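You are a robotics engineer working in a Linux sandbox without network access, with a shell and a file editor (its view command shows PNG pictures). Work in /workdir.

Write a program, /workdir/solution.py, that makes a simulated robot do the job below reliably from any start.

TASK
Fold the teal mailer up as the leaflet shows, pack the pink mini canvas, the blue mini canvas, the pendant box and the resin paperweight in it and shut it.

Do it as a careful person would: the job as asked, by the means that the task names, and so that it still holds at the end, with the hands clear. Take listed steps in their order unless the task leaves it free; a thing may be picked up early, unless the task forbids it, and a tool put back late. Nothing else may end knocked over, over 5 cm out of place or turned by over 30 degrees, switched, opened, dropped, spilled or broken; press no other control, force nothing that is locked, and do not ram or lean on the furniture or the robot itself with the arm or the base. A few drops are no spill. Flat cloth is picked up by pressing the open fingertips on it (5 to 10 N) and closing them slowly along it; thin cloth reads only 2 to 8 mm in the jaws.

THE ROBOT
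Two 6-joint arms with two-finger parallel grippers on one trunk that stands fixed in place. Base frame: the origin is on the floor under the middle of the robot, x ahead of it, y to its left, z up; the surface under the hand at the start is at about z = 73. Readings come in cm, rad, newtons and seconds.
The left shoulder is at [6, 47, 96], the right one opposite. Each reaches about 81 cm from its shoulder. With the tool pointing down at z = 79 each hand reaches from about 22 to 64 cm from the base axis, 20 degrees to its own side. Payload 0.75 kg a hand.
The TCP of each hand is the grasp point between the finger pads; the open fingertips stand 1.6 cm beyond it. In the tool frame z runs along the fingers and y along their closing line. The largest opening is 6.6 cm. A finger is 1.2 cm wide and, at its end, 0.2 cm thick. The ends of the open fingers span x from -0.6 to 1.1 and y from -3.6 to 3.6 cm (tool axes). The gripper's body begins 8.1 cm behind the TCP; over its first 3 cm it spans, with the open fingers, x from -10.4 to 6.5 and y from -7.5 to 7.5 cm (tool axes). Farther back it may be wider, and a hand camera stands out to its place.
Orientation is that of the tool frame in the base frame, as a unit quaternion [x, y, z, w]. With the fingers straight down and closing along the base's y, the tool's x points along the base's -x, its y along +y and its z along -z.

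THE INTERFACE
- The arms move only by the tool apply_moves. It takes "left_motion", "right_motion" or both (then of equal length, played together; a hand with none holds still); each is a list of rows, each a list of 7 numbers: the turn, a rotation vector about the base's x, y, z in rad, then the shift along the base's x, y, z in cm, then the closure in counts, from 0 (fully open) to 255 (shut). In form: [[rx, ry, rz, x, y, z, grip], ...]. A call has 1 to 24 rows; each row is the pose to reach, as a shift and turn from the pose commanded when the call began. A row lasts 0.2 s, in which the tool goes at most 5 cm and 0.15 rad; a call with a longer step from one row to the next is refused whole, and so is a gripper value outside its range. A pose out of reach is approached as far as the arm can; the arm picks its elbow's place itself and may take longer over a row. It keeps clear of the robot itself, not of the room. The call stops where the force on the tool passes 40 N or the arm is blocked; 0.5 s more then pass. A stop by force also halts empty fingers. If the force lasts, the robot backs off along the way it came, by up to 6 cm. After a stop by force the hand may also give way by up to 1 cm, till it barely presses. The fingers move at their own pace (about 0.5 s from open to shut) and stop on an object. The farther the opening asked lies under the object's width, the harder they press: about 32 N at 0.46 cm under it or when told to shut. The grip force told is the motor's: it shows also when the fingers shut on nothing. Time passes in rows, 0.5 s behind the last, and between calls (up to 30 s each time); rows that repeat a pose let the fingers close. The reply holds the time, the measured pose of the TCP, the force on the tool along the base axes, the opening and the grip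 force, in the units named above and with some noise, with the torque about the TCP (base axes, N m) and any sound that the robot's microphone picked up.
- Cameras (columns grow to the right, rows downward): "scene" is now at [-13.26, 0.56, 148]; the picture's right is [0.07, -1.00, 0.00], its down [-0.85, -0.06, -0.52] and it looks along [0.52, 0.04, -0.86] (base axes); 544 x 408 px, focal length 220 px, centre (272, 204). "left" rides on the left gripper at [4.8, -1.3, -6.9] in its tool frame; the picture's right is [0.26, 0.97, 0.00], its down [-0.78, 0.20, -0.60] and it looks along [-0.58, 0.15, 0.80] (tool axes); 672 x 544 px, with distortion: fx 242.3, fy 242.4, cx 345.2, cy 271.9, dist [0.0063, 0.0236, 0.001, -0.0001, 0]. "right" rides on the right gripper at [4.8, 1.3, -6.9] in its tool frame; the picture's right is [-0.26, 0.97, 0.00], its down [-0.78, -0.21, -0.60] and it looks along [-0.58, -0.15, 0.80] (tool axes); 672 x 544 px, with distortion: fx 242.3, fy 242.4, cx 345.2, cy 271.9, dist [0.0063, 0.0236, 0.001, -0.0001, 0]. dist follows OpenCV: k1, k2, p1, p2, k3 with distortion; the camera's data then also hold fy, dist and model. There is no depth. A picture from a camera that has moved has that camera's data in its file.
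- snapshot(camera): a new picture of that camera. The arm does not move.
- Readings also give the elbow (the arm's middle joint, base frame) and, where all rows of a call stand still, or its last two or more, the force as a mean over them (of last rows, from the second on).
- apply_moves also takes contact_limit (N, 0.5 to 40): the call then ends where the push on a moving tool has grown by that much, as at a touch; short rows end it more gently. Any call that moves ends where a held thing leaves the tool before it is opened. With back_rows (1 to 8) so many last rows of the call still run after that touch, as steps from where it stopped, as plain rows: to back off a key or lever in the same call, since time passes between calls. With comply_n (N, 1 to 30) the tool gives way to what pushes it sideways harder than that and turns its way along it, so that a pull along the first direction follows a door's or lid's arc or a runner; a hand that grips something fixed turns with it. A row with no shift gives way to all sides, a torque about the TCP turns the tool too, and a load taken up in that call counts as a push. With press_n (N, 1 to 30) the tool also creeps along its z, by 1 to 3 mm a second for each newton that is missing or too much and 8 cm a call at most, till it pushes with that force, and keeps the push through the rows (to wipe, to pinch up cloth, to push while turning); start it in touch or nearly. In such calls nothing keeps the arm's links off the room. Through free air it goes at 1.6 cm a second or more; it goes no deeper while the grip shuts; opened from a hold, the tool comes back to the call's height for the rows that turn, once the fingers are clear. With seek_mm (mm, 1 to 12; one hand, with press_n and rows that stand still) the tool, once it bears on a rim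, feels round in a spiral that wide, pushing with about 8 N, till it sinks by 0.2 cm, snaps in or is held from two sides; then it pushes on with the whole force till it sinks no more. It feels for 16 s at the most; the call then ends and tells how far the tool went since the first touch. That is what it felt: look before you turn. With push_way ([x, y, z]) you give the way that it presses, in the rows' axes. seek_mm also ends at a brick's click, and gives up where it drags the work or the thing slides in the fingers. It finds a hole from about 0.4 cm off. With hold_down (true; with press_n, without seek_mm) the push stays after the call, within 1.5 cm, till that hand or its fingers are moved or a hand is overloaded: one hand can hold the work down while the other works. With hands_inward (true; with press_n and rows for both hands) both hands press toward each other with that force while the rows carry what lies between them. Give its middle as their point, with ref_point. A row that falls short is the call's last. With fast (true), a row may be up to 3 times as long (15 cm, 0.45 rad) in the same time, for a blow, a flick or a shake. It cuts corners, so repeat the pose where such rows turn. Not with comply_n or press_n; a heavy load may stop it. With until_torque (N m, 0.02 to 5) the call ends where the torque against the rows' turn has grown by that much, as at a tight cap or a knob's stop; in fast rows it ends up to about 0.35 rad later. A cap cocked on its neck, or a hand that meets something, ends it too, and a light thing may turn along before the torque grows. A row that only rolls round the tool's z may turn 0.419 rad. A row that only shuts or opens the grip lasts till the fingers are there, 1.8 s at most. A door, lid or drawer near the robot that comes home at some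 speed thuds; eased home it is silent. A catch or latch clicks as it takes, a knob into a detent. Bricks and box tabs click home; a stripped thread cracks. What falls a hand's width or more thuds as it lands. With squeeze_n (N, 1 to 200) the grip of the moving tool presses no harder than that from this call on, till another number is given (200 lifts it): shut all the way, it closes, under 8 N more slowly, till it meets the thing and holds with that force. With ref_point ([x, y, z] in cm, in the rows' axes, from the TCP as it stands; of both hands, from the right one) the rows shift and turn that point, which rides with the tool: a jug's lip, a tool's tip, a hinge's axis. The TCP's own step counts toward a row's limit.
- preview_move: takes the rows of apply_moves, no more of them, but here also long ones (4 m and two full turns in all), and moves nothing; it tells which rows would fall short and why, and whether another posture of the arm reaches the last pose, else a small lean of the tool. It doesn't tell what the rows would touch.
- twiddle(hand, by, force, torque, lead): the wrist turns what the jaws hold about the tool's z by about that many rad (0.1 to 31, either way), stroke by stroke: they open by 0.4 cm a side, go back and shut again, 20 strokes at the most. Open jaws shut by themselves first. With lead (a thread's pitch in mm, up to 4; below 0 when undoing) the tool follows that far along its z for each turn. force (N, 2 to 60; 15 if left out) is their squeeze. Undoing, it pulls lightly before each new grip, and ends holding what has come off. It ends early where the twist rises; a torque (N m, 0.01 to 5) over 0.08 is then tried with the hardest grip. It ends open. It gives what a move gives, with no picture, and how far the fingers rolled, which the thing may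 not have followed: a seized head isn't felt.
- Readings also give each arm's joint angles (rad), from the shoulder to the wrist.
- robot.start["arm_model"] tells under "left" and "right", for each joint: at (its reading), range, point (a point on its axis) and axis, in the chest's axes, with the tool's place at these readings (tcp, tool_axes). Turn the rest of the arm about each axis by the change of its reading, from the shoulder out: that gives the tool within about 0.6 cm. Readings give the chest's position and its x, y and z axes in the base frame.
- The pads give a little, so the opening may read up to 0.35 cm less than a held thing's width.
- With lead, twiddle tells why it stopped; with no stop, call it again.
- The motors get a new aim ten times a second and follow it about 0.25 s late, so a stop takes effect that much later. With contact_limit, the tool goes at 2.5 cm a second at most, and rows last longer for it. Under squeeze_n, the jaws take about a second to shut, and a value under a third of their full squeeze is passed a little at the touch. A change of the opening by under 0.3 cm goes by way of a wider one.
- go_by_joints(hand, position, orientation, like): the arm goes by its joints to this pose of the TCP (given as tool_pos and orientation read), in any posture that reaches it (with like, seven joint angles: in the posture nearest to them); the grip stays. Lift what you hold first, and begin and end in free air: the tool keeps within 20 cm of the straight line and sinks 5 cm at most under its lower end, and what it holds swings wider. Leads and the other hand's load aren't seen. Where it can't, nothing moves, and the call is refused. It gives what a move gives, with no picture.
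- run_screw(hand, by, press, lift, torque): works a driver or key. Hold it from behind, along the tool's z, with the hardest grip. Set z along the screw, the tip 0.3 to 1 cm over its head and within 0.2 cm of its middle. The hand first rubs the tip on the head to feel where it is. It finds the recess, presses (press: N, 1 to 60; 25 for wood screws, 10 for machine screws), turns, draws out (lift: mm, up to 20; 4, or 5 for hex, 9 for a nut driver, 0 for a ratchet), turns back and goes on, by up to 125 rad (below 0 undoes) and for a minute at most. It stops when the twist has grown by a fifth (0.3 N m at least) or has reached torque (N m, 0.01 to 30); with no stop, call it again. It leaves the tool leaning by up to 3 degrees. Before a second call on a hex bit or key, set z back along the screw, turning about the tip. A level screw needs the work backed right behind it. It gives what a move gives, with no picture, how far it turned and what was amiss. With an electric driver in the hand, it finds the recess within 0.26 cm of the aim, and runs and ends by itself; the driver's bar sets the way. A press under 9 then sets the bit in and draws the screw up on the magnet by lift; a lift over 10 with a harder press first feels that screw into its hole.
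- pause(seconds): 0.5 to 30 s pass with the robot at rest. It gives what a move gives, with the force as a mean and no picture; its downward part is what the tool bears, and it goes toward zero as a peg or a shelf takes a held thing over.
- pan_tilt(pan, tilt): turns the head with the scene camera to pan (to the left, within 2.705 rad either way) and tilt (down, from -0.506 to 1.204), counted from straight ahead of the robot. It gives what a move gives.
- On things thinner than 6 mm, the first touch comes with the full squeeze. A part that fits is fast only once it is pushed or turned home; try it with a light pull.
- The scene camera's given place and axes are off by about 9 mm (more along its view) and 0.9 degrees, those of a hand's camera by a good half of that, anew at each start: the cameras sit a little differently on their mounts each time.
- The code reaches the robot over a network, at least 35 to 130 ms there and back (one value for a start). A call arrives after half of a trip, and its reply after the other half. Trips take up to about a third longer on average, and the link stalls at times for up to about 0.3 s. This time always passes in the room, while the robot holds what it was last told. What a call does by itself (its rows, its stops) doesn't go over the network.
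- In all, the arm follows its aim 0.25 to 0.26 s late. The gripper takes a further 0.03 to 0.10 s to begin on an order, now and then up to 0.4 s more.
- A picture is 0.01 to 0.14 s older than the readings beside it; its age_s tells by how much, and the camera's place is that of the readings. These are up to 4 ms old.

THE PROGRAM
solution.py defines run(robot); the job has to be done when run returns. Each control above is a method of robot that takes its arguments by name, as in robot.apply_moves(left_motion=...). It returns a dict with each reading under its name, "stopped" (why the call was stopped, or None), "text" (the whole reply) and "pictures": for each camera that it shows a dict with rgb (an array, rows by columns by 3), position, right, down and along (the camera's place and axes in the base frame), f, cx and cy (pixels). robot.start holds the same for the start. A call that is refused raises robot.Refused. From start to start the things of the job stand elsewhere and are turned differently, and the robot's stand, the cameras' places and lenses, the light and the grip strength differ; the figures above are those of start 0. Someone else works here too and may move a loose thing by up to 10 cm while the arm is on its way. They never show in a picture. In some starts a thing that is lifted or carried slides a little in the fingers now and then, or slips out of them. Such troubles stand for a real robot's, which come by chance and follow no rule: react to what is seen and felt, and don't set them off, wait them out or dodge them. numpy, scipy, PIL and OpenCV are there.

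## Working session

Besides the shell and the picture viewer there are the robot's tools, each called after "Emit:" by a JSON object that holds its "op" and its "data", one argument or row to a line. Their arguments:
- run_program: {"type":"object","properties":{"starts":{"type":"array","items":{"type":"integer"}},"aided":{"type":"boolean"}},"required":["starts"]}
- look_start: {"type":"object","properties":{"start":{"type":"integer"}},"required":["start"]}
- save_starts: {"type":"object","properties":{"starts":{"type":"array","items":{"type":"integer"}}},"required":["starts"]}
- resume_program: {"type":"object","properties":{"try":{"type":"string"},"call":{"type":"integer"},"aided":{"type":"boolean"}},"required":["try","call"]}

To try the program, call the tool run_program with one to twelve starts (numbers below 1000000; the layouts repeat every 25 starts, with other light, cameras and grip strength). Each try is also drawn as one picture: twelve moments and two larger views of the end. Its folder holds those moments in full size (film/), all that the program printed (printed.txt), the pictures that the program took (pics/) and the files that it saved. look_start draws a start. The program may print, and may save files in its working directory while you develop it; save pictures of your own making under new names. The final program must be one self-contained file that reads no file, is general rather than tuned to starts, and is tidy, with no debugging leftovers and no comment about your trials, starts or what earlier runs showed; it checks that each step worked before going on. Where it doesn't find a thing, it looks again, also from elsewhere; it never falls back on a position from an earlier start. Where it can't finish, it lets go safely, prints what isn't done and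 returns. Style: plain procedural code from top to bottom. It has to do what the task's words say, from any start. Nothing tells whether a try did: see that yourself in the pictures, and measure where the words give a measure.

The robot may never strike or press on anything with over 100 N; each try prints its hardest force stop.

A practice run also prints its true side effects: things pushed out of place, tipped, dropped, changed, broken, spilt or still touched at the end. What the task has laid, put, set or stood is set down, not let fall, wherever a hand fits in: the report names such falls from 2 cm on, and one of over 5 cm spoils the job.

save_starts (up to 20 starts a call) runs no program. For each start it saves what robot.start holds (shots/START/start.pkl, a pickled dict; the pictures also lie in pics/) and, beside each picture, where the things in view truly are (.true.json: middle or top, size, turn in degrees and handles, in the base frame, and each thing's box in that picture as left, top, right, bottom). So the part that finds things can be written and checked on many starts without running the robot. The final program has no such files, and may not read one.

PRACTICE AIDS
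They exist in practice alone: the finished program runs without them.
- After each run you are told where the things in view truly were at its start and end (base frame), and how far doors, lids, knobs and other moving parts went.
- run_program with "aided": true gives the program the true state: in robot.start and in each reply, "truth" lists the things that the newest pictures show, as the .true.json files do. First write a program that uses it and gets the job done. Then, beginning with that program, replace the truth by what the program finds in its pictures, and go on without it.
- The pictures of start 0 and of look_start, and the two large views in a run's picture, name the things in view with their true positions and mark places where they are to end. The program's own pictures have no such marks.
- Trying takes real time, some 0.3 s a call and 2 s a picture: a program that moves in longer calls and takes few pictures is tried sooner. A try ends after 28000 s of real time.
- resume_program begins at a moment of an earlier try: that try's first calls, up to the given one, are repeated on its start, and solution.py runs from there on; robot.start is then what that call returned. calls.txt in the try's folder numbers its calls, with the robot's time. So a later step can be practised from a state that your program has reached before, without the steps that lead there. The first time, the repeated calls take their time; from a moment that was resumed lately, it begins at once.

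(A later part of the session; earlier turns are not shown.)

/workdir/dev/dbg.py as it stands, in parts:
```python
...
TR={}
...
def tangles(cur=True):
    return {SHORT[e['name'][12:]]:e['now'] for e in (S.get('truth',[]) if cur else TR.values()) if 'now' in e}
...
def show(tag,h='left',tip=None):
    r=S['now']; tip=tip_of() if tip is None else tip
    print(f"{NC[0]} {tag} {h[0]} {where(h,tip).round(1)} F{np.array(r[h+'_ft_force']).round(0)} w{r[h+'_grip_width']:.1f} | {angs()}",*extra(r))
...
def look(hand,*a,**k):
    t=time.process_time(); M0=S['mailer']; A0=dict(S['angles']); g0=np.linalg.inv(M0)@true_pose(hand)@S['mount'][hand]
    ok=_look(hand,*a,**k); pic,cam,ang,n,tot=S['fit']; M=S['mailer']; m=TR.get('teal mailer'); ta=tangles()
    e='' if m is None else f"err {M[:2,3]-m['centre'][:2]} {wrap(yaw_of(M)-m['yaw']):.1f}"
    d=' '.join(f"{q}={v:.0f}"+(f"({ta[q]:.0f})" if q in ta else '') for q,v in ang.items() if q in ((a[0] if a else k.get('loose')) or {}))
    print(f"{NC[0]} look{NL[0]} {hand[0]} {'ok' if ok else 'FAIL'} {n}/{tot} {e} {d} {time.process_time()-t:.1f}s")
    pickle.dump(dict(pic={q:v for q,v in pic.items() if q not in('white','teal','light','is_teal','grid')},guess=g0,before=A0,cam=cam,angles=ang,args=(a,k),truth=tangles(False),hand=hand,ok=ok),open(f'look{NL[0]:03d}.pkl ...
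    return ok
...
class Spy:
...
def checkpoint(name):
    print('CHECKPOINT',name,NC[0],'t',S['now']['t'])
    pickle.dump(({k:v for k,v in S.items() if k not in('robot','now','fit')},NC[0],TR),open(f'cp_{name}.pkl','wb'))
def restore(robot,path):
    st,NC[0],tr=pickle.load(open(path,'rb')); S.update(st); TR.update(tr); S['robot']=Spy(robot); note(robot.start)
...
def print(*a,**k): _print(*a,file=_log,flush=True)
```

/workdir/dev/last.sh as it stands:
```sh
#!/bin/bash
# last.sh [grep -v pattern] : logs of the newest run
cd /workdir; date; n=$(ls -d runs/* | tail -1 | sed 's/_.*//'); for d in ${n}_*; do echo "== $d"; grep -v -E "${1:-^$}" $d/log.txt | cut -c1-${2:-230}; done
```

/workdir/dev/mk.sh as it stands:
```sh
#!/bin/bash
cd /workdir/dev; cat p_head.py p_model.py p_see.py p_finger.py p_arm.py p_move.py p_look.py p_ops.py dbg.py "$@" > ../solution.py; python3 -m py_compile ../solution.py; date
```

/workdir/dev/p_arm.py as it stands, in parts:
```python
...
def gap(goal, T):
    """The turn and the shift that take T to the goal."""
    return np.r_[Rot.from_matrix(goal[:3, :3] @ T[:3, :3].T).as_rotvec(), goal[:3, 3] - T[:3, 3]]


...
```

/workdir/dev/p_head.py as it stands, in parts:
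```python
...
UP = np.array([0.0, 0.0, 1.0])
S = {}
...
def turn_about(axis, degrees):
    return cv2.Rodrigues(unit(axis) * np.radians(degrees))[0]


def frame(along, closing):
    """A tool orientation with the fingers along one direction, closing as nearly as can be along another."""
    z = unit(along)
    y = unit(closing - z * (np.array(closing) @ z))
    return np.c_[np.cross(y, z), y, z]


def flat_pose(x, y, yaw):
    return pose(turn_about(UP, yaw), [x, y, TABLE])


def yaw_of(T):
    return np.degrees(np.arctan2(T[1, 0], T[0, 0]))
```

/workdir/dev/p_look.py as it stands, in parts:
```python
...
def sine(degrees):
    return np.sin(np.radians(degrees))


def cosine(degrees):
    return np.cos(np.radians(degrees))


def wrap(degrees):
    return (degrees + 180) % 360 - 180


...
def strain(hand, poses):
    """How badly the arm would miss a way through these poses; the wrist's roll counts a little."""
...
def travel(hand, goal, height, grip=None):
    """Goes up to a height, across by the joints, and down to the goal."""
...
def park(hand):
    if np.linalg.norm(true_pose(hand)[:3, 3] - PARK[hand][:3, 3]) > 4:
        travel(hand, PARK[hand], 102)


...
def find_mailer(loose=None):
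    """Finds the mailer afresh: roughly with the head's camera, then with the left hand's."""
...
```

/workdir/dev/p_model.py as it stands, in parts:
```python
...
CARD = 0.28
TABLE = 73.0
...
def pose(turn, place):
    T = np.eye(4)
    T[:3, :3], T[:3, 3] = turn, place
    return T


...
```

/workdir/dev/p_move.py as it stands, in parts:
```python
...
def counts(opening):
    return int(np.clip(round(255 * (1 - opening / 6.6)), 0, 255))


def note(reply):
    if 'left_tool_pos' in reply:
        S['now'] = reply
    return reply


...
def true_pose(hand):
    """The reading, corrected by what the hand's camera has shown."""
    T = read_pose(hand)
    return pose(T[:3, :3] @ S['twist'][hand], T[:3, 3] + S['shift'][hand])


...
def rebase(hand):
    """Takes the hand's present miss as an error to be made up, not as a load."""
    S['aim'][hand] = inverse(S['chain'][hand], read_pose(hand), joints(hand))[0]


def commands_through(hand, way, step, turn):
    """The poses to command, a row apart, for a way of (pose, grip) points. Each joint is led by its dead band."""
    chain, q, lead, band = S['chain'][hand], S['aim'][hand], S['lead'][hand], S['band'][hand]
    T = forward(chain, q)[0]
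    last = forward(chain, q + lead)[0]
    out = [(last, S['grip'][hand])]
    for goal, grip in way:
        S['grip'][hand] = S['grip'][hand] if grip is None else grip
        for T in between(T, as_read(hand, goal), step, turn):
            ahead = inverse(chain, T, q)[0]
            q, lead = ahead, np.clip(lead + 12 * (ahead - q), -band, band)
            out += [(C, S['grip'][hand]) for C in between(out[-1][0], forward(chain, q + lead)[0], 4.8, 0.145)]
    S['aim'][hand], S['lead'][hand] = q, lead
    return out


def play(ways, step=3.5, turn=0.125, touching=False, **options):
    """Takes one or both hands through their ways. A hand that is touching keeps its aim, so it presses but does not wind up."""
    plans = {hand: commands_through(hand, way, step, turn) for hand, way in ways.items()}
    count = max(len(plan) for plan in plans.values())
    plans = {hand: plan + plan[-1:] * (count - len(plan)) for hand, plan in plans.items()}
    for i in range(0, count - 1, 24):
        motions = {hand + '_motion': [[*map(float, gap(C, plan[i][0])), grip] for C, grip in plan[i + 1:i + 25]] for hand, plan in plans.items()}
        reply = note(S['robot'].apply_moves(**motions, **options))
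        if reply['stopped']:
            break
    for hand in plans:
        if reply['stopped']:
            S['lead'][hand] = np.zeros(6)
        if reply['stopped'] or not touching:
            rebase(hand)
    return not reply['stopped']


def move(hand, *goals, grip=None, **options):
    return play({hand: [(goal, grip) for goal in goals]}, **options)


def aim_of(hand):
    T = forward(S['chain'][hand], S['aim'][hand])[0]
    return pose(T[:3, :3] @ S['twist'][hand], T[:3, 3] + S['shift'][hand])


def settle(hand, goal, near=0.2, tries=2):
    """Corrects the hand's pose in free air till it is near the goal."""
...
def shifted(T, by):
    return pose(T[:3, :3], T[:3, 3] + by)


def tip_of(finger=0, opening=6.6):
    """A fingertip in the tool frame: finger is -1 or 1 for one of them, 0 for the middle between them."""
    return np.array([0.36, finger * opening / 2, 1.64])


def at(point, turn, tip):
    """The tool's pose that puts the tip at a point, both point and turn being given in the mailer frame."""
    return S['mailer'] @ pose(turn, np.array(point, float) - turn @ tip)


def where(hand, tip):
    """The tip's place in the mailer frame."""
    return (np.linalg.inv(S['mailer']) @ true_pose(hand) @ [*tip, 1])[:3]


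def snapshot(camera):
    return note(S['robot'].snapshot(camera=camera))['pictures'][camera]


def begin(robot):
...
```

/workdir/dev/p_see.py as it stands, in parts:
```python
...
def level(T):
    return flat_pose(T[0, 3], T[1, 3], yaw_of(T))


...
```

Emit:
{"op": "run_program", "data": {
  "starts": [3,12],
  "aided": true
}}

```text
start 3: the program ran to its end; ended at 92 s after 81 calls; force stops 0; side effects: none; picture: runs/016_start3/film.png
truly, at the start (base frame, cm): teal mailer middle [48.0, 30.6, 73.1], turned -29.0 degrees; pink mini canvas middle [45.8, -11.8, 74.9], turned -33.0 degrees; teal mailer inside top [48.2, 30.9, 73.3], turned -29.0 degrees; blue mini canvas middle [52.6, -16.4, 74.9], turned -40.0 degrees; pendant box middle [52.4, -3.1, 75.0], turned -43.0 degrees; resin paperweight middle [59.2, -7.7, 75.0], turned -37.0 degrees; order board middle [52.6, -9.5, 73.5], turned -37.0 degrees; teal mailer left front ear middle [33.2, 28.8, 73.1], turned to -0.0 degrees (shut 90.0, open 0.0); teal mailer front wall middle [43.7, 22.9, 73.1], turned to 0.0 degrees (shut 90.0, open 0.0); teal mailer left outer wall middle [36.8, 36.7, 73.1], turned to -0.0 degrees (shut 90.0, open 0.0); teal mailer left wall top middle [34.0, 38.3, 73.1], turned to -0.0 degrees (shut 90.0, open 0.0); teal mailer left inner wall middle [31.2, 39.8, 73.1], turned to 0.0 degrees (shut 90.0, open 0.0); teal mailer right front ear middle [54.4, 17.1, 73.1], turned to -0.0 degrees (shut 90.0, open 0.0); teal mailer left back ear middle [41.5, 44.0, 73.1], turned to 0.0 degrees (shut 90.0, open 0.0); teal mailer back wall middle [52.2, 38.3, 73.1], turned to -0.0 degrees (shut 90.0, open 0.0); teal mailer right outer wall middle [59.1, 24.4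, 73.1], turned to -0.0 degrees (shut 90.0, open 0.0)
truly, at the end (base frame, cm): teal mailer middle [45.0, 33.4, 73.2], turned -20.0 degrees; pink mini canvas middle [45.8, -11.8, 74.9], turned -33.0 degrees; teal mailer inside top [45.1, 33.8, 73.3], turned -20.0 degrees; blue mini canvas middle [52.6, -16.4, 74.9], turned -40.0 degrees; pendant box middle [52.4, -3.1, 75.0], turned -43.0 degrees; resin paperweight middle [59.2, -7.7, 75.0], turned -37.0 degrees; teal mailer right back ear middle [59.3, 37.4, 73.2], turned to -0.0 degrees (shut 90.0, open 0.0); teal mailer right outer wall middle [57.0, 29.0, 73.2], turned to 0.0 degrees (shut 90.0, open 0.0); teal mailer right wall top middle [60.0, 27.9, 73.2], turned to -0.1 degrees (shut 90.0, open 0.0); teal mailer right inner wall middle [63.0, 26.8, 73.2], turned to 0.1 degrees (shut 90.0, open 0.0); teal mailer right lid wing middle [61.2, 46.2, 73.2], turned to 0.1 degrees (shut 90.0, open 0.0); teal mailer back wall middle [48.0, 41.7, 73.2], turned to -0.0 degrees (shut 90.0, open 0.0); teal mailer right front ear middle [53.4, 21.1, 73.2], turned to 0.0 degrees (shut 90.0, open 0.0); teal mailer lid middle [51.0, 49.8, 73.2], turned to -0.0 degrees (shut 90.0, open 0.0); teal mailer front wall middle [42.0, 25.2, 73.2], turned to 0.3 degrees (shut 90.0, open 0.0); mailer leaflet middle [83.8, 31.2, 86.3], turned -97.0 degrees
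truly, parts that move: teal mailer left front ear turns from 90 (shut) to 0 (open) degrees: -0 at the start, -0 to 0.2 on the way, 0.2 at the end; teal mailer front wall turns from 90 (shut) to 0 (open) degrees: 0 at the start, 0 to 0.3 on the way, 0.3 at the end; teal mailer left outer wall turns from 90 (shut) to 0 (open) degrees: -0 at the start, -0 to 0.3 on the way, 0.1 at the end; teal mailer left wall top turns from 90 (shut) to 0 (open) degrees: -0 at the start, -0 to -0 on the way, 0 at the end; teal mailer left inner wall turns from 90 (shut) to 0 (open) degrees: 0 at the start, 0 to 0 on the way, -0 at the end; teal mailer right front ear turns from 90 (shut) to 0 (open) degrees: -0 at the start, -0 to 0.1 on the way, 0 at the end; teal mailer left back ear turns from 90 (shut) to 0 (open) degrees: 0 at the start, 0 to 0 on the way, 0 at the end; teal mailer back wall turns from 90 (shut) to 0 (open) degrees: -0 at the start, -0 to -0 on the way, -0 at the end

start 12: the program ran to its end; ended at 104 s after 85 calls; force stops 0; side effects: none; picture: runs/016_start12/film.png
truly, at the start (base frame, cm): teal mailer middle [50.0, 30.6, 73.1], turned 2.0 degrees; pink mini canvas middle [47.3, -5.0, 74.9], turned -96.0 degrees; teal mailer inside top [50.0, 31.0, 73.3], turned 2.0 degrees; blue mini canvas middle [46.3, -13.1, 74.9], turned -103.0 degrees; pendant box middle [58.1, -6.9, 75.0], turned -106.0 degrees; resin paperweight middle [57.2, -15.0, 75.0], turned -100.0 degrees; teal mailer left outer wall middle [37.2, 30.3, 73.1], turned to -0.0 degrees (shut 90.0, open 0.0); teal mailer left wall top middle [34.0, 30.2, 73.1], turned to 0.0 degrees (shut 90.0, open 0.0); teal mailer left front ear middle [38.1, 21.6, 73.1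], turned to -0.0 degrees (shut 90.0, open 0.0); teal mailer left inner wall middle [30.8, 30.1, 73.1], turned to 0.0 degrees (shut 90.0, open 0.0); teal mailer left back ear middle [37.6, 39.0, 73.1], turned to 0.0 degrees (shut 90.0, open 0.0); teal mailer front wall middle [50.2, 21.9, 73.1], turned to 0.0 degrees (shut 90.0, open 0.0); teal mailer back wall middle [49.7, 39.4, 73.1], turned to -0.0 degrees (shut 90.0, open 0.0); teal mailer left lid wing middle [38.7, 47.9, 73.1], turned to 0.0 degrees (shut 90.0, open 0.0); teal mailer lid middle [49.5, 48.1, 73.1], turned to -0.0 degrees (shut 90.0, open 0.0); teal mailer right outer wall middle [62.7, 31.0, 73.1], turned to -0.0 degrees (shut 90.0, open 0.0)
truly, at the end (base frame, cm): teal mailer middle [47.4, 37.3, 73.2], turned 6.0 degrees; pink mini canvas middle [47.3, -5.0, 74.9], turned -96.0 degrees; teal mailer inside top [47.4, 37.7, 73.3], turned 6.0 degrees; blue mini canvas middle [46.3, -13.1, 74.9], turned -103.0 degrees; pendant box middle [58.1, -6.9, 75.0], turned -106.0 degrees; resin paperweight middle [57.2, -15.0, 75.0], turned -100.0 degrees; teal mailer right back ear middle [58.5, 47.2, 73.2], turned to 0.0 degrees (shut 90.0, open 0.0); teal mailer right outer wall middle [60.1, 38.7, 73.2], turned to 0.0 degrees (shut 90.0, open 0.0); teal mailer right wall top middle [63.3, 39.0, 73.2], turned to -0.0 degrees (shut 90.0, open 0.0); teal mailer right inner wall middle [66.5, 39.4, 73.2], turned to 0.0 degrees (shut 90.0, open 0.0); teal mailer right lid wing middle [56.3, 55.9, 73.2], turned to 0.2 degrees (shut 90.0, open 0.0); teal mailer back wall middle [46.5, 46.1, 73.2], turned to -0.0 degrees (shut 90.0, open 0.0); teal mailer right front ear middle [60.4, 30.0, 73.2], turned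 to 0.1 degrees (shut 90.0, open 0.0); teal mailer lid middle [45.5, 54.6, 73.2], turned to 0.0 degrees (shut 90.0, open 0.0); teal mailer front wall middle [48.4, 28.6, 73.2], turned to 0.2 degrees (shut 90.0, open 0.0); teal mailer tuck flap middle [44.6, 62.9, 73.2], turned to -0.0 degrees (shut 90.0, open 0.0)
truly, parts that move: teal mailer left outer wall turns from 90 (shut) to 0 (open) degrees: -0 at the start, -0 to 0.8 on the way, 0.2 at the end; teal mailer left wall top turns from 90 (shut) to 0 (open) degrees: 0 at the start, 0 to 0 on the way, -0 at the end; teal mailer left front ear turns from 90 (shut) to 0 (open) degrees: -0 at the start, -0 to 0.1 on the way, 0.1 at the end; teal mailer left inner wall turns from 90 (shut) to 0 (open) degrees: 0 at the start, 0 to 0 on the way, -0 at the end; teal mailer left back ear turns from 90 (shut) to 0 (open) degrees: 0 at the start, 0 to 0 on the way, 0 at the end; teal mailer front wall turns from 90 (shut) to 0 (open) degrees: 0 at the start, 0 to 0.2 on the way, 0.2 at the end; teal mailer back wall turns from 90 (shut) to 0 (open) degrees: -0 at the start, -0 to 0.1 on the way, -0 at the end; teal mailer left lid wing turns from 90 (shut) to 0 (open) degrees: 0 at the start, 0 to 0 on the way, 0 at the end
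```

```bash
/workdir/dev/last.sh 'look'
```

```text
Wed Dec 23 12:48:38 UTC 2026
== runs/016_start12
## floor shift f 10 lead 1 hand 0.0 [-6.6  5.2  0.2] blank -4 [-5.4  4.4] [-13.1, 4.3, 16.8] [13.7, -7.2, 12.5]
## floor shift f 10 lead 0 hand 0.0 [ 6.1 -2.7  0. ] blank 3 [ 5.4 -2.3] [-12.0, 2.8, 16.6] [-13.1, 5.6, 6.7]
## floor shift f 10 lead 0 hand 0.0 [-5.   2.3  0.1] blank -3 [-4.4  2. ] [-1.7, 1.3, 18.4] [14.4, -8.1, 12.5]
## outer mid f 10 lead 0 hand 23.0 [0.4 3.5 0.1] blank 8 [-0.6  3.7] [-1.0, -1.6, 17.9] [15.3, -7.9, 13.5]
## outer end f 10 lead 0 hand -24.0 [ 0.3 -3.9  0. ] blank -11 [ 0.2 -3.2] [-18.2, 1.4, 17.0] [-8.9, 6.2, 12.9]
## ear diag f 10 lead 0 hand 24.0 [0.4 3.5 0. ] blank 11 [0.2 3.2] [-9.2, 1.7, 17.8] [9.0, -6.1, 13.1]
## top strip f 10 lead 0 hand -24.0 [ 0.8 -3.6  0. ] blank -11 [ 0.1 -3.5] [-20.7, 2.1, 14.6] [-17.0, 7.7, 12.5]
## ear+outer f 10 lead 0 hand 23.0 [0.7 3.3 0. ] blank 11 [-0.2  3.5] [-16.4, 2.4, 15.2] [13.1, -8.0, 13.8]
== runs/016_start3
## floor shift f 5 lead 1 hand -0.0 [-6.7  5.3  0.1] blank -3 [-4.7  3.5] [-14.8, 6.9, 11.9] [14.2, -7.7, 8.5]
## floor shift f 5 lead 0 hand 0.0 [ 6.  -2.9  0. ] blank 3 [ 5.  -2.3] [-12.2, 4.1, 9.9] [-16.6, 5.6, 9.6]
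## floor shift f 5 lead 0 hand -0.0 [-5.1  2.5  0.1] blank -2 [-4.   1.8] [-10.2, 4.5, 15.4] [16.1, -6.8, 6.7]
## outer mid f 5 lead 0 hand 23.0 [0.4 3.6 0. ] blank 6 [-0.6  3.6] [-14.9, 6.9, 10.3] [17.2, -10.7, 8.0]
## outer end f 5 lead 0 hand -24.0 [ 0.1 -4.2  0.1] blank -11 [-0.3 -4.1] [0.9, -0.7, 14.2] [-17.8, 7.9, 8.8]
## ear diag f 5 lead 0 hand 24.0 [0.5 3.5 0. ] blank 13 [-0.1  3.6] [-19.6, 4.3, 12.7] [19.7, -8.5, 9.9]
## top strip f 5 lead 0 hand -24.0 [ 0.3 -4.1  0. ] blank -9 [ 0.7 -4.5] [-13.9, 4.4, 12.8] [-22.9, 12.2, 8.5]
## ear+outer f 5 lead 0 hand 23.0 [ 0.4  3.5 -0. ] blank 12 [-0.3  3.8] [-15.2, 4.8, 11.5] [20.0, -9.8, 8.6]
```

```bash
cd /workdir
cd dev; python3 - <<'E'
s=open('p_move.py').read()
s=s.replace('''def commands_through(hand, way, step, turn):
    """The poses to command, a row apart, for a way of (pose, grip) points. Each joint is led by its dead band."""''','''def commands_through(hand, way, step, turn, led):
    """The poses to command, a row apart, for a way of (pose, grip) points. Each joint may be led by its dead band."""''')
s=s.replace("np.clip(lead + 12 * (ahead - q), -band, band)","np.clip(lead + 12 * led * (ahead - q), -band, band)")
s=s.replace("touching=False, **options):","touching=False, led=True, **options):").replace("commands_through(hand, way, step, turn) for","commands_through(hand, way, step, turn, led) for")
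open('p_move.py','w').write(s)
E
cat > p_ops.py <<'E'


# ---------------------------------------------------------------- sliding and holding the mailer
HUB = (38.5, 39.0)


def pressing(force):
    return {'press_n': force, 'push_way': [0, 0, -1], 'touching': True}


def press_down(hand, T, force, **options):
    """Sets the fingertips down at a pose and presses."""
    move(hand, shifted(T, UP * 1.2))
    settle(hand, shifted(T, UP * 1.2), 0.15)
    move(hand, shifted(T, UP * 0.1), step=1)
    return move(hand, *[aim_of(hand)] * 5, **pressing(force), **options)


def lift_off(hand, by=5, grip=None, **options):
    move(hand, shifted(aim_of(hand), UP * 1.2), touching=True, grip=grip, **options)
    rebase(hand)
    move(hand, shifted(aim_of(hand), UP * by))


def clear_height():
    """How high the tool must be to pass over the mailer."""
    return TABLE + (28 if S['angles'].get('back', 0) > 15 else 11)


def middle_of(M):
    """The point about which the flat blank turns in the least room, and its yaw."""
    return np.array([*(M @ [0, 5, 0, 1])[:2], yaw_of(M)])


def ride(stops):
    """Mailer poses, a small step apart, through stops of its middle and yaw."""
    way = []
    for a, b in zip(stops, stops[1:]):
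        a, b = np.array(a), np.array(b)
        count = int(max(np.linalg.norm(b[:2] - a[:2]) / 2.5, abs(b[2] - a[2]) / 6)) + 1
        way += [flat_pose(*(a + (b - a) * i / count)) @ pose(np.eye(3), [0, -5, 0]) for i in range(1, count + 1)]
    return way


def see_mailer(loose=None, wide=1):
    return look('left', loose, wide) or look('left', loose, 3) or find_mailer(loose)


def drag(spots, shift, turn):
    """Presses the open fingertips on one of these spots of the flat blank and drags it. The fingers slip, so they go farther than it should."""
    def stroke(spot, s):
        start = middle_of(S['mailer'])
        way = [S['mailer']] + ride([start, start + [*(1.15 * shift), turn]])
        turns = [turn_about(UP, turn * f) @ frame(-UP, [0, s, 0]) for f in np.linspace(-0.3, 0.7, len(way))]
        return [M @ pose(R, [*spot, CARD] - R @ tip_of()) for M, R in zip(way, turns)]

    def cost(choice):
        way = stroke(*choice)
        return strain('left', way[::3] + way[-1:]) + max(0, 33 - min(T[0, 3] for T in way)) + 0.02 * np.linalg.norm(choice[0])

    choice = min([(spot, s) for spot in spots for s in (1, -1)], key=cost)
    before = S['mailer']
    travel('left', shifted(stroke(*choice)[0], UP * 7), TABLE + 9, grip=0)
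    if not see_mailer(wide=2) or np.linalg.norm(gap(before, S['mailer']) * [20, 20, 20, 1, 1, 1]) > 3 or true_pose('left')[2, 3] > TABLE + 12:
        return
    way = stroke(*choice)
    press_down('left', way[0], 7)
    sunk = aim_of('left')[2, 3] - way[0][2, 3]
    move('left', *[shifted(T, UP * sunk) for T in way[1:]], step=2.6, turn=0.14, led=False, **pressing(7))
    show('dragged')
    lift_off('left')
    find_mailer()


def bring_blank():
    """Drags the flat blank to where it can be turned, and turns it till its front wall points roughly along the arm."""
    for _ in range(9):
        x, y, yaw = middle_of(S['mailer'])
        shift = np.array(HUB) - (x, y)
        turn = min((wrap(goal - yaw) for goal in (-22, 183)), key=abs)
        if np.linalg.norm(shift) > (4 if abs(turn) > 22 else 6):
            drag([(0, 0), (0, 8), (0, 16), (7, 0), (-7, 0), (14, 0), (-14, 0), (0, -7)], shift, 0)
        elif abs(turn) > 22:
            drag([(12.2 * a, 5.9 * b) for a in (1, -1) for b in (1, -1)], shift, np.clip(turn, -60, 60))
        else:
            return True
    return False


def anchor(point, force=14):
    """Holds the mailer down at a point of it with the right hand's open fingertips."""
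    def stand(pitch, s):
        turn = frame([0.12 * cosine(pitch), cosine(pitch), -sine(pitch)], [s, -0.12 * s, 0])
        return pose(turn, (S['mailer'] @ [*point, 1])[:3] - turn @ tip_of())

    def cost(choice):
        T = stand(*choice)
        return strain('right', [shifted(T, [0.5, 1.5, 0]), shifted(T, UP * 4)]) + (70 - choice[0]) / 100

    choice = min([(pitch, 1) for pitch in (70, 65, 60, 57, 54, 51, 48, 45)], key=cost)
    travel('right', shifted(stand(*choice), [-1, -3, 7]), TABLE + 14, grip=0)
    look('right', wide=3, mailer_moves=False)
    move('right', shifted(stand(*choice), UP * 3))
    look('right', mailer_moves=False)
    press_down('right', stand(*choice), force, hold_down=True)
    show('anchor %s' % (choice,), 'right')


def let_anchor_go():
    lift_off('right', 3)
    move('right', shifted(aim_of('right'), [-3, -14, 5]))


# ---------------------------------------------------------------- bending flaps
# A hinge is a point on a crease and the way the flat flap points from it, in the mailer frame.
FRONT = (np.array([-4.0, -5.9, 0]), np.array([0, -1.0, 0]))


def rolled(out, s, roll):
    """The tool's turn with the fingers across a crease, leaning inward by roll; the finger s is the outer one."""
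    return frame(-UP * cosine(roll) + out * sine(roll), s * (out * cosine(roll) + UP * sine(roll)))


def arc(out, angle):
    return out * cosine(angle) + UP * sine(angle)


def on_flap(hinge, s, angle, radius=3.2):
    """The tool's pose with the fingers along a flap that stands at this angle, and their tips this far from the crease."""
    return at(hinge[0] + UP * CARD / 2 + radius * arc(hinge[1], angle), rolled(hinge[1], s, angle - 90), tip_of())


def better_way_round(way_of):
    """Which of the hand's two ways round suits a way; way_of gives the poses for each."""
    return min((1, -1), key=lambda s: strain('left', way_of(s)))


def lift_edge(hinge, depth, gap_to_edge=0.3):
    """Raises a flat flap: one fingertip presses by its crease, the other catches its edge, and the hand rolls over."""
    crease, out = hinge
    spot = crease - out * (6.6 - depth - gap_to_edge)
    s = better_way_round(lambda s: [at(spot + UP * 4, rolled(out, s, r), tip_of(-s)) for r in (0, 45, -45)])
    travel('left', at(spot + UP * 5, rolled(out, s, -2.5), tip_of(-s)), clear_height(), grip=0)
    if not look('left', wide=2):
        return False
    move('left', at(spot + UP * 2.5, rolled(out, s, -2.5), tip_of(-s)))
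    look('left')
    press_down('left', at(spot + UP * 0.2, rolled(out, s, -2.5), tip_of(-s)), 19)
    show('pressed', tip=tip_of(-s))
    move('left', aim_of('left'), aim_of('left'), grip=counts(5.0), squeeze_n=12, **pressing(19))
    tip = tip_of(-s, S['now']['left_grip_width'])
    pivot = (np.linalg.inv(S['mailer']) @ aim_of('left') @ [*tip, 1])[:3]
    for roll in (10, 25, 44):
        move('left', at(pivot, rolled(out, s, roll), tip), turn=0.12, **pressing(19))
    show('rolled', tip=tip)
    lift_off('left', 6, grip=0, squeeze_n=200)
    move('left', at(spot + UP * 7, rolled(out, s, 0), tip_of(-s)))
    return True


def take_flap(hinge, name, s):
    """Pinches a raised flap, and gives the angle at which the hand then holds it (None if it does not)."""
    crease, out = hinge
    angle = S['angles'][name]
    if angle < 42:
        outer = tip_of(s)
        travel('left', at(crease + out * 8 + UP * 3, rolled(out, s, -58), outer), clear_height(), grip=0)
        if not look('left', {name: 8}, 2):
            return None
        move('left', at(crease + out * 6.5 + UP * 0.5, rolled(out, s, -58), outer))
        settle('left', at(crease + out * 6.5 + UP * 0.5, rolled(out, s, -58), outer))
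        move('left', at(crease + out * 2.6 + UP * 0.5, rolled(out, s, -58), outer), step=1.5)
        play({'left': [(at(crease + out * (2.6 - 0.3 * f) + UP * (0.5 + 2 * f), rolled(out, s, -58 + 13 * f), tip_of(s, 6.6 * (1 - f))), int(255 * f))
                       for f in np.linspace(0.1, 1, 8)]}, touching=True, squeeze_n=200)
        angle = 45
    else:
        angle = max(angle, 52)
        travel('left', on_flap(hinge, s, angle, 8.5), clear_height(), grip=counts(4.0))
        if not look('left', {name: 8}, 2):
            return None
        angle = max(S['angles'][name], 52)
        move('left', on_flap(hinge, s, angle, 7), on_flap(hinge, s, angle))
        settle('left', on_flap(hinge, s, angle))
    move('left', *[on_flap(hinge, s, angle)] * 3, grip=255, squeeze_n=200, touching=True)
    S['angles'][name] = angle
    show('taken')
    return angle


def bend(hinge, name, s, to):
    angle = S['angles'][name]
    S['angles'][name] = to
    return move('left', *[on_flap(hinge, s, a) for a in np.linspace(angle, to, int(abs(to - angle) / 8) + 2)[1:]], touching=True, turn=0.09)


def leave_flap(hinge, name, s, rest):
    """Eases the held flap back to where it will rest, and lets go."""
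    bend(hinge, name, s, max(rest, 55))
    move('left', aim_of('left'), aim_of('left'), grip=counts(4.0), touching=True)
    rebase('left')
    move('left', on_flap(hinge, s, max(rest, 55), 9))
    S['angles'][name] = rest


def carry_way(goal, by):
    start, end = middle_of(S['mailer']), middle_of(goal)
    end[2] = start[2] + by
    return ride([start, *([(*HUB, start[2]), (*HUB, end[2])] if abs(by) > 12 else []), end])


def carry(goal, hinge=FRONT, name='front'):
    """Pinches a standing wall and slides the mailer by it to the goal."""
    turn = wrap(yaw_of(goal) - yaw_of(S['mailer']))

    def hand_way(s, by):
        grasp = np.linalg.inv(S['mailer']) @ on_flap(hinge, s, 85)
        return [M @ grasp for M in carry_way(goal, by)]

    def cost(choice):
        way = hand_way(*choice)
        return (strain('left', [on_flap(hinge, choice[0], max(S['angles'][name], 45))] + way[::3] + way[-1:])
                + max(0, 31 - min(T[0, 3] for T in way)) + abs(choice[1]) / 2000)

    s, by = min([(s, by) for s in (1, -1) for by in {turn, turn - 360 * np.sign(turn) * (abs(turn) > 100)}], key=cost)
    rest = max(S['angles'][name], 55)
    if take_flap(hinge, name, s) is None:
        return False
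    bend(hinge, name, s, 110 if rest == 55 else 85)
    bend(hinge, name, s, 85)
    if not look('left', {name: 8}, 2):
        leave_flap(hinge, name, s, rest)
        return False
    held = np.linalg.inv(S['mailer']) @ true_pose('left')
    held[2, 3] = on_flap(hinge, s, 85)[2, 3] - TABLE + 0.2
    by += wrap(yaw_of(goal) - yaw_of(S['mailer']) - by)
    move('left', *[M @ held for M in carry_way(goal, by)])
    settle('left', goal @ held)
    S['mailer'] = level(true_pose('left') @ np.linalg.inv(held))
    show('carried')
    leave_flap(hinge, name, s, rest)
    return look('left', {name: 20}, 2)


def swing_back_wall(top=150):
    """Creases the back wall: the right hand holds the tuck flap down, and the left swings the floor up over it by the front wall."""
    hinge, out = (np.array([-3.0, -5.9, 0]), FRONT[1]), FRONT[1]

    def swung(s, a):
        crease = np.array([-3.0, 5.9, 0]) + (11.8 + 0.5 * min(a / 30, 1)) * arc(out, a)
        return on_flap((crease, out), s, 55 + a * 85 / 150)

    s = better_way_round(lambda s: [swung(s, a) for a in range(0, top + 1, 30)])
    anchor([0, 25.6, CARD])
    if take_flap(hinge, 'front', s) is None:
        return False
    bend(hinge, 'front', s, 55)
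    for a in range(0, 110, 28):
        move('left', *[swung(s, b) for b in np.linspace(a, a + 28, 5)[1:]], touching=True, step=1.5)
        snapshot('scene'); show('swing %d' % (a + 28))
    let_anchor_go()
    move('left', *[swung(s, b) for b in np.linspace(112, top, 6)[1:]], touching=True, step=1.5)
    snapshot('scene'); show('top')
    move('left', *[swung(s, b) for b in np.linspace(top, 0, 20)[1:]], touching=True, step=2.2)
    snapshot('scene'); show('down')
    S['angles'].update(back=0.56 * top - 9, front=55)
    look('left', {'front': 8, 'back': 20, 'lid': 20}, 3)
    bend(hinge, 'front', s, 143)
    snapshot('scene'); show('front')
    leave_flap(hinge, 'front', s, 74)
    return look('left', {'front': 14, 'back': 14, 'lid': 14}, 3)
E
cat > f3.py <<'E'
def run(robot):
    begin(Spy(robot)); note(robot.start)
    print(find_mailer()); print(bring_blank()); checkpoint('brought')
    for _ in range(3):
        lift_edge(FRONT,5.72); S['angles']['front']=22; see_mailer({'front':24},2)
        if S['angles']['front']>18: break
    else: return
    checkpoint('lifted')
    for _ in range(2):
        carry(flat_pose(40.2,42.5,180)); g=gap(flat_pose(40.2,42.5,180),S['mailer'])
        if np.linalg.norm(g[3:])<1 and abs(g[2])<0.07: break
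    checkpoint('carried')
    swing_back_wall(); checkpoint('swung'); park('left'); snapshot('scene'); show('end')
E
./mk.sh f3.py
```

```text
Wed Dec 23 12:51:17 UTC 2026
```

Emit:
{"op": "run_program", "data": {
  "starts": [3,20],
  "aided": true
}}

```text
start 3: the program ran to its end; ended at 128 s after 84 calls; force stops 2, the hardest at 40 N; side effects: none; picture: runs/017_start3/film.png
truly, at the start (base frame, cm): teal mailer middle [48.0, 30.6, 73.1], turned -29.0 degrees; pink mini canvas middle [45.8, -11.8, 74.9], turned -33.0 degrees; teal mailer inside top [48.2, 30.9, 73.3], turned -29.0 degrees; blue mini canvas middle [52.6, -16.4, 74.9], turned -40.0 degrees; pendant box middle [52.4, -3.1, 75.0], turned -43.0 degrees; resin paperweight middle [59.2, -7.7, 75.0], turned -37.0 degrees; order board middle [52.6, -9.5, 73.5], turned -37.0 degrees; teal mailer left front ear middle [33.2, 28.8, 73.1], turned to -0.0 degrees (shut 90.0, open 0.0); teal mailer front wall middle [43.7, 22.9, 73.1], turned to 0.0 degrees (shut 90.0, open 0.0); teal mailer left outer wall middle [36.8, 36.7, 73.1], turned to -0.0 degrees (shut 90.0, open 0.0); teal mailer left wall top middle [34.0, 38.3, 73.1], turned to -0.0 degrees (shut 90.0, open 0.0); teal mailer left inner wall middle [31.2, 39.8, 73.1], turned to 0.0 degrees (shut 90.0, open 0.0); teal mailer right front ear middle [54.4, 17.1, 73.1], turned to -0.0 degrees (shut 90.0, open 0.0); teal mailer left back ear middle [41.5, 44.0, 73.1], turned to 0.0 degrees (shut 90.0, open 0.0); teal mailer back wall middle [52.2, 38.3, 73.1], turned to -0.0 degrees (shut 90.0, open 0.0); teal mailer right outer wall middle [59.1, 24.4, 73.1], turned to -0.0 degrees (shut 90.0, open 0.0)
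truly, at the end (base frame, cm): teal mailer middle [35.0, 34.3, 73.2], turned -34.0 degrees; pink mini canvas middle [45.8, -11.8, 74.9], turned -33.0 degrees; teal mailer inside top [35.2, 34.6, 73.3], turned -34.0 degrees; blue mini canvas middle [52.6, -16.4, 74.9], turned -40.0 degrees; pendant box middle [52.4, -3.1, 75.0], turned -43.0 degrees; resin paperweight middle [59.2, -7.7, 75.0], turned -37.0 degrees; teal mailer right front ear middle [40.2, 20.5, 74.1], turned to 0.0 degrees (shut 90.0, open 0.0); teal mailer right wall top middle [48.2, 25.4, 73.2], turned to -0.0 degrees (shut 90.0, open 0.0); teal mailer right outer wall middle [45.5, 27.2, 73.2], turned to -0.0 degrees (shut 90.0, open 0.0); teal mailer right inner wall middle [50.9, 23.6, 73.2], turned to 0.0 degrees (shut 90.0, open 0.0); teal mailer front wall middle [30.2, 27.2, 74.1], turned to 19.1 degrees (shut 90.0, open 0.0); teal mailer right back ear middle [49.9, 34.7, 73.2], turned to 0.0 degrees (shut 90.0, open 0.0); teal mailer back wall middle [39.9, 41.6, 73.2], turned to -0.2 degrees (shut 90.0, open 0.0); teal mailer left front ear middle [20.2, 34.0, 74.0], turned to -0.0 degrees (shut 90.0, open 0.0); order board middle [52.6, -9.5, 73.5], turned -37.0 degrees; teal mailer right lid wing middle [53.8, 42.8, 73.2], turned to 0.0 degrees (shut 90.0, open 0.0)
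truly, parts that move: teal mailer left front ear turns from 90 (shut) to 0 (open) degrees: -0 at the start, -0 to -0 on the way, -0 at the end; teal mailer front wall turns from 90 (shut) to 0 (open) degrees: 0 at the start, 0 to 48.2 on the way, 19.1 at the end; teal mailer left outer wall turns from 90 (shut) to 0 (open) degrees: -0 at the start, -0.1 to 0.1 on the way, -0.1 at the end; teal mailer left wall top turns from 90 (shut) to 0 (open) degrees: -0 at the start, -0.1 to -0 on the way, -0.1 at the end; teal mailer left inner wall turns from 90 (shut) to 0 (open) degrees: 0 at the start, 0 to 0 on the way, -0 at the end; teal mailer right front ear turns from 90 (shut) to 0 (open) degrees: -0 at the start, -0 to -0 on the way, 0 at the end; teal mailer left back ear turns from 90 (shut) to 0 (open) degrees: 0 at the start, 0 to 1.2 on the way, 1.1 at the end; teal mailer back wall turns from 90 (shut) to 0 (open) degrees: -0 at the start, -1 to -0 on the way, -0.2 at the end

start 20: the program ran to its end; ended at 190 s after 134 calls; force stops 4, the hardest at 46 N; side effects: none; picture: runs/017_start20/film.png
truly, at the start (base frame, cm): teal mailer middle [26.7, 26.3, 73.1], turned -113.0 degrees; pink mini canvas middle [50.8, -12.8, 74.9], turned 160.0 degrees; teal mailer inside top [27.0, 26.1, 73.3], turned -113.0 degrees; blue mini canvas middle [43.1, -9.9, 74.9], turned 153.0 degrees; pendant box middle [46.3, -22.8, 75.0], turned 150.0 degrees; resin paperweight middle [38.6, -20.0, 75.0], turned 156.0 degrees; teal mailer back wall middle [34.7, 22.8, 73.1], turned to -0.0 degrees (shut 90.0, open 0.0); teal mailer lid middle [42.7, 19.4, 73.1], turned to -0.0 degrees (shut 90.0, open 0.0); teal mailer right back ear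 middle [29.8, 11.7, 73.1], turned to 0.0 degrees (shut 90.0, open 0.0); teal mailer right lid wing middle [38.5, 9.4, 73.1], turned to 0.0 degrees (shut 90.0, open 0.0); teal mailer left back ear middle [39.4, 34.0, 73.1], turned to 0.0 degrees (shut 90.0, open 0.0); teal mailer left lid wing middle [47.1, 29.3, 73.1], turned to 0.0 degrees (shut 90.0, open 0.0); teal mailer tuck flap middle [50.3, 16.1, 73.1], turned to -0.0 degrees (shut 90.0, open 0.0); teal mailer right outer wall middle [21.6, 14.6, 73.1], turned to -0.0 degrees (shut 90.0, open 0.0); teal mailer right wall top middle [20.3, 11.6, 73.1], turned to 0.0 degrees (shut 90.0, open 0.0); teal mailer left outer wall middle [31.7, 38.0, 73.1], turned to -0.0 degrees (shut 90.0, open 0.0)
truly, at the end (base frame, cm): teal mailer middle [38.8, 43.6, 73.2], turned -171.0 degrees; pink mini canvas middle [50.8, -12.8, 74.9], turned 160.0 degrees; teal mailer inside top [38.9, 43.2, 73.3], turned -171.0 degrees; blue mini canvas middle [43.1, -9.9, 74.9], turned 153.0 degrees; pendant box middle [46.3, -22.8, 75.0], turned 150.0 degrees; resin paperweight middle [38.6, -20.0, 75.0], turned 156.0 degrees; teal mailer front wall middle [37.4, 52.2, 74.0], turned to 16.3 degrees (shut 90.0, open 0.0); teal mailer left front ear middle [49.4, 54.0, 73.9], turned to 0.1 degrees (shut 90.0, open 0.0); teal mailer left outer wall middle [51.4, 45.7, 73.2], turned to 0.1 degrees (shut 90.0, open 0.0); teal mailer left wall top middle [54.6, 46.2, 73.2], turned to 0.1 degrees (shut 90.0, open 0.0); teal mailer right front ear middle [25.5, 50.1, 73.9], turned to 0.4 degrees (shut 90.0, open 0.0); teal mailer left inner wall middle [57.7, 46.7, 73.2], turned to -0.0 degrees (shut 90.0, open 0.0); teal mailer back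 wall middle [40.2, 34.9, 73.2], turned to -0.1 degrees (shut 90.0, open 0.0); teal mailer left back ear middle [52.1, 37.0, 73.2], turned to 0.2 degrees (shut 90.0, open 0.0); teal mailer right outer wall middle [26.2, 41.6, 73.2], turned to -0.0 degrees (shut 90.0, open 0.0); teal mailer right back ear middle [28.2, 33.1, 73.2], turned to 0.3 degrees (shut 90.0, open 0.0)
truly, parts that move: teal mailer back wall turns from 90 (shut) to 0 (open) degrees: -0 at the start, -0.1 to 0.1 on the way, -0.1 at the end; teal mailer lid turns from 90 (shut) to 0 (open) degrees: -0 at the start, -0 to -0 on the way, 0 at the end; teal mailer right back ear turns from 90 (shut) to 0 (open) degrees: 0 at the start, 0 to 0.3 on the way, 0.3 at the end; teal mailer right lid wing turns from 90 (shut) to 0 (open) degrees: 0 at the start, 0 to 0.1 on the way, 0.1 at the end; teal mailer left back ear turns from 90 (shut) to 0 (open) degrees: 0 at the start, 0 to 0.2 on the way, 0.2 at the end; teal mailer left lid wing turns from 90 (shut) to 0 (open) degrees: 0 at the start, 0 to 0.1 on the way, 0.1 at the end; teal mailer tuck flap turns from 90 (shut) to 0 (open) degrees: -0 at the start, -0 to -0 on the way, 0 at the end; teal mailer right outer wall turns from 90 (shut) to 0 (open) degrees: -0 at the start, -0 to 0.2 on the way, -0 at the end
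```

```bash
/workdir/dev/last.sh
```

```text
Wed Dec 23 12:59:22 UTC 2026
== runs/017_start20
5 look0 l ok 242/315 err [ 0.28 -0.09] 1.4  0.1s
6 look1 l ok 241/315 err [0.23 0.01] -0.7  0.1s
True
8 look2 l ok 110/212 err [0.2  0.18] -1.3  0.1s
14 dragged l [-17.8   8.6   0.4] F[-10.  -2.  10.] w6.6 | [32.3, 36.6, 73.1] y-113 t0 
22 look3 l ok 267/357 err [0.15 0.14] -0.4  0.1s
23 look4 l ok 267/358 err [0.15 0.15] -0.1  0.1s
25 look5 l ok 147/184 err [-0.09  0.05] -0.8  0.1s
  STOP stopped in row 2 (left hand): the force on the tool passed its limit at 40 N (the readings are from after the 
31 dragged l [-10.4  -0.4   0.2] F[10.  6.  4.] w6.6 | [33.1, 38.8, 73.1] y-113 t0  stopped in row 2 (left hand): the force on the tool passed its limit at 40 N (the readings
38 look6 l ok 264/354 err [0.06 0.18] -0.3  0.1s
39 look7 l ok 264/354 err [0.07 0.19] -0.1  0.1s
41 look8 l ok 142/185 err [-0.01  0.06] -0.4  0.1s
47 dragged l [-8.7 16.   0.3] F[-16.   6.  11.] w6.6 | [41.6, 41.1, 73.1] y-151 t0 
54 look9 l ok 235/310 err [0.06 0.03] -0.4  0.1s
55 look10 l ok 234/308 err [0.07 0.03] -0.5  0.1s
57 look11 l ok 147/208 err [-0.    0.03] -0.7  0.1s
62 dragged l [ 3.2 -4.5  0.2] F[15. -3.  2.] w6.5 | [37.3, 43.2, 73.1] y-150 t0 
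69 look12 l ok 221/295 err [0.09 0.02] 0.2  0.2s
70 look13 l ok 221/295 err [0.1  0.05] 0.5  0.1s
72 look14 l ok 112/167 err [-0.02 -0.02] 0.3  0.1s
78 dragged l [-15.2   0.1   0.1] F[-16.   1.  11.] w6.6 | [39.6, 43.6, 73.1] y-171 t0 
85 look15 l ok 191/253 err [-0.02  0.07] 0.6  0.2s
86 look16 l ok 191/252 err [-0.01  0.07] 0.4  0.1s
True
CHECKPOINT brought 86 t 128.1
88 look17 l ok 96/159 err [-0.17 -0.05] -0.0  0.1s
90 look18 l ok 96/168 err [-0.2  -0.05] -0.2  0.1s
95 pressed l [-3.8 -5.2  0.2] F[-4.  0. 26.] w6.6 | [39.6, 43.6, 73.1] y-172 t0 
  STOP stopped in row 2 (left hand): the force on the tool passed its limit at 40 N (the readings are from after the 
99 rolled l [-4.2 -5.2  0.2] F[-14.  -1.  27.] w4.8 | [39.4, 43.9, 73.1] y-171 t0 
103 look19 l ok 98/161 err [-0.14  0.08] -0.6 front=2(0) 0.2s
105 look20 l ok 95/158 err [-0.2   0.01] -0.7  0.1s
107 look21 l ok 92/164 err [-0.19 -0.05] -0.8  0.1s
111 pressed l [-4.2 -5.4  0.3] F[-4. -1. 27.] w6.6 | [39.3, 43.7, 73.2] y-171 t0 
  STOP stopped in row 2 (left hand): the force on the tool passed its limit at 40 N (the readings are from after the 
115 rolled l [-4.7 -5.9  0.4] F[-15.   1.  26.] w4.8 | [39.2, 43.9, 73.2] y-171 t0 
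  STOP stopped in row 1 (left hand): the force on the tool passed its limit at 46 N (the readings are from after the 
119 look22 l ok 97/164 err [-0.09  0.07] -0.1 front=2(0) 0.1s
121 look23 l ok 94/160 err [-0.16  0.01] -0.2  0.2s
123 look24 l ok 87/165 err [-0.13 -0.04] -0.3  0.1s
126 pressed l [-4.2 -5.3  0.3] F[-18.  -2.  27.] w6.5 | [39.1, 43.9, 73.2] y-171 t0 
130 rolled l [-5.2 -5.9  0.8] F[-9.  2. 28.] w5.5 | [39.4, 44.0, 73.2] y-171 t0 front=46
134 look25 l ok 96/159 err [-0.16  0.07] -0.2 front=17(16) 0.2s
== runs/017_start3
5 look0 l ok 265/365 err [-0.26  0.12] 3.2  0.1s
6 look1 l ok 262/366 err [-0.25 -0.21] 0.1  0.1s
True
8 look2 l ok 142/233 err [-0.04 -0.1 ] 0.5  0.1s
14 dragged l [-12.6  -1.8   0.2] F[15. -6.  9.] w6.6 | [35.7, 34.9, 73.1] y-33 t0 
21 look3 l ok 251/364 err [-0.23 -0.3 ] 0.7  0.1s
22 look4 l ok 247/365 err [-0.18 -0.4 ] -0.2  0.1s
True
CHECKPOINT brought 22 t 32.7
24 look5 l ok 166/247 err [-0.31 -0.18] 0.7  0.1s
26 look6 l ok 163/231 err [-0.25  0.02] 1.1  0.1s
29 pressed l [-4.1 -5.3  0.3] F[-12.   7.  25.] w6.6 | [35.4, 35.1, 73.4] y-33 t2 
  STOP stopped in row 3 (left hand): the force on the tool passed its limit at 40 N (the readings are from after the 
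  STOP stopped in row 4 (left hand): the force on the tool passed its limit at 40 N (the readings are from after the 
33 rolled l [-2.7 -5.1  0.3] F[5. 1. 8.] w5.0 | [35.3, 34.1, 73.4] y-32 t2  stopped in row 4 (left hand): the force on the tool passed its limit at 40 N (the readings
37 look7 l ok 172/259 err [-0.37 -0.18] 0.9 front=3(1) 0.1s
39 look8 l ok 169/248 err [-0.43 -0.11] 1.2  0.2s
41 look9 l ok 169/232 err [-0.34  0.01] 1.4  0.1s
44 pressed l [-3.9 -5.3  0.4] F[-7.  7. 22.] w6.6 | [35.8, 34.4, 73.3] y-32 t2 
48 rolled l [-2.3 -5.2  0.5] F[-1.  1. 27.] w5.5 | [35.8, 33.9, 73.2] y-32 t0 front=48
52 look10 l ok 163/242 err [-0.27 -0.18] 0.6 front=19(19) 0.3s
CHECKPOINT lifted 52 t 72.8
55 look11 l ok 198/228 err [-1.46  1.  ] 1.4 front=18(19) 0.1s
61 taken l [ -3.  -11.2   9.9] F[-2.  3.  4.] w0.0 | [35.0, 34.3, 73.2] y-34 t0 front=19 left hand out of reach, approached as far as the arm can: row 1 (row 1: the arm would meet
64 look12 l ok 92/187 err [-1.02 -0.01] 2.4 front=85(19) 0.1s
67 carried l [-3.3 -8.8  3.7] F[-12.  -2.   5.] w0.0 | [35.0, 34.3, 73.2] y-34 t0 
71 look13 l FAIL 15/212 err [5.19 8.08] -146.1 front=31 0.3s
CHECKPOINT carried 71 t 111.8
73 look14 r FAIL 0/157 err [5.19 8.08] -146.1  0.1s
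75 look15 r FAIL 0/170 err [5.19 8.08] -146.1  0.1s
80 anchor (51, 1) r [-0.6 24.8  4.7] F[5. 8. 4.] w6.6 | [35.0, 34.3, 73.2] y-34 t0 front=19 right hand out of reach, approached as far as the arm can: row 2 (row 2: joint 2 at its en
82 look16 l FAIL 5/214 err [5.19 8.08] -146.1 front=54(19) 0.1s
CHECKPOINT swung 82 t 125.1
84 end l [  9.2 -19.6  29.8] F[11.  6.  7.] w4.0 | [35.0, 34.3, 73.2] y-34 t0 front=19
```

```bash
cd /workdir
cd dev; cat > f4.py <<'E'
def trial(hinge,depth,press,sq,bias,gap_,turn,led,push=0,top=11):
    h='left'; crease,out=hinge; spot=crease-out*(6.6-depth-gap_)
    s=better_way_round(lambda s:[at(spot+UP*4,rolled(out,s,r),tip_of(-s)) for r in (0,45,-45)])
    travel(h,at(spot+UP*2.5,rolled(out,s,bias),tip_of(-s)),TABLE+4,grip=0)
    if S.get('n',0)%3==0: look(h,wide=2)
    S['n']=S.get('n',0)+1
    M0=TR['teal mailer']['centre']
    if push:
        e=crease+out*depth
        press_down(h,at(e+out*0.6,rolled(out,s,-7),tip_of(s)),5)
        p=(np.linalg.inv(S['mailer'])@aim_of(h)@[*tip_of(s),1])[:3]-out*push
        move(h,at(p,rolled(out,s,-7),tip_of(s)),step=0.5,led=False,**pressing(5))
        move(h,*[at(p,rolled(out,s,bias),tip_of(s))]*4,turn=0.04,led=False,**pressing(press))
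    else: press_down(h,at(spot+UP*0.2,rolled(out,s,bias),tip_of(-s)),press)
    a0=where(h,tip_of(-s)); b0=where(h,tip_of(s)); F0=np.array(S['now']['left_ft_force'])
    ok=move(h,aim_of(h),aim_of(h),grip=counts(5.0),squeeze_n=sq,led=False,**pressing(press))
    w1=S['now']['left_grip_width']; tip=tip_of(-s,w1); pivot=(np.linalg.inv(S['mailer'])@aim_of(h)@[*tip,1])[:3]
    ok&=move(h,at(pivot,rolled(out,s,top),tip),turn=turn,led=led,**pressing(press))
    w2=S['now']['left_grip_width']; F=np.array(S['now']['left_ft_force']); a=tangles().get('front',-99); a2=where(h,tip_of(-s,w2)); b2=where(h,tip_of(s,w2))
    lift_off(h,1.5,grip=0,squeeze_n=200)
    M1=TR['teal mailer']['centre']; S['mailer'][:2,3]+=np.array(M1[:2])-M0[:2]
    print(f"## p{press} q{sq} b{bias} g{gap_} t{turn} led{led:d} push{push}: {'OK ' if a>5 else '-- '} a={a:.0f} w {w1:.1f} {w2:.1f} {'' if ok else 'STOP'} A{a0[1:].round(1)} B{b0[1:].round(1)} > A{a2[1:].round(1)} B{b2[1:].round(1)} F{F0.round()} {F.round()} d{(np.array(M1[:2])-M0[:2]).round(1)}")
def run(robot):
    if robot.start['t']>1: restore(robot,'/workdir/runs/017_start20/cp_brought.pkl')
    else: begin(Spy(robot)); note(robot.start); find_mailer()
    x=-4 if abs(yaw_of(S['mailer']))>90 else 4
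    H=(np.array([x,-5.9,0.]),FRONT[1])
    for v in [(19,12,-2.5,.3,.04,False),(12,12,-2.5,.3,.04,False),(12,8,-2.5,.3,.04,False),(12,8,-3.5,.3,.04,False),(8,8,-2.5,.3,.04,False),(8,8,-3.5,.3,.04,False),
              (12,10,-3.5,.3,.04,True),(12,10,-3.5,.3,.1,False),(12,10,-5,.3,.04,False),(12,8,-3,.3,.04,False,1.0),(8,6,-3,.3,.04,False,1.0),(8,4,-3,.3,.04,False,1.0),(15,8,-3,.3,.04,False,1.0)]:
        trial(H,5.72,*v)
E
./mk.sh f4.py
```

```text
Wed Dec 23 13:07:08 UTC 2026
```

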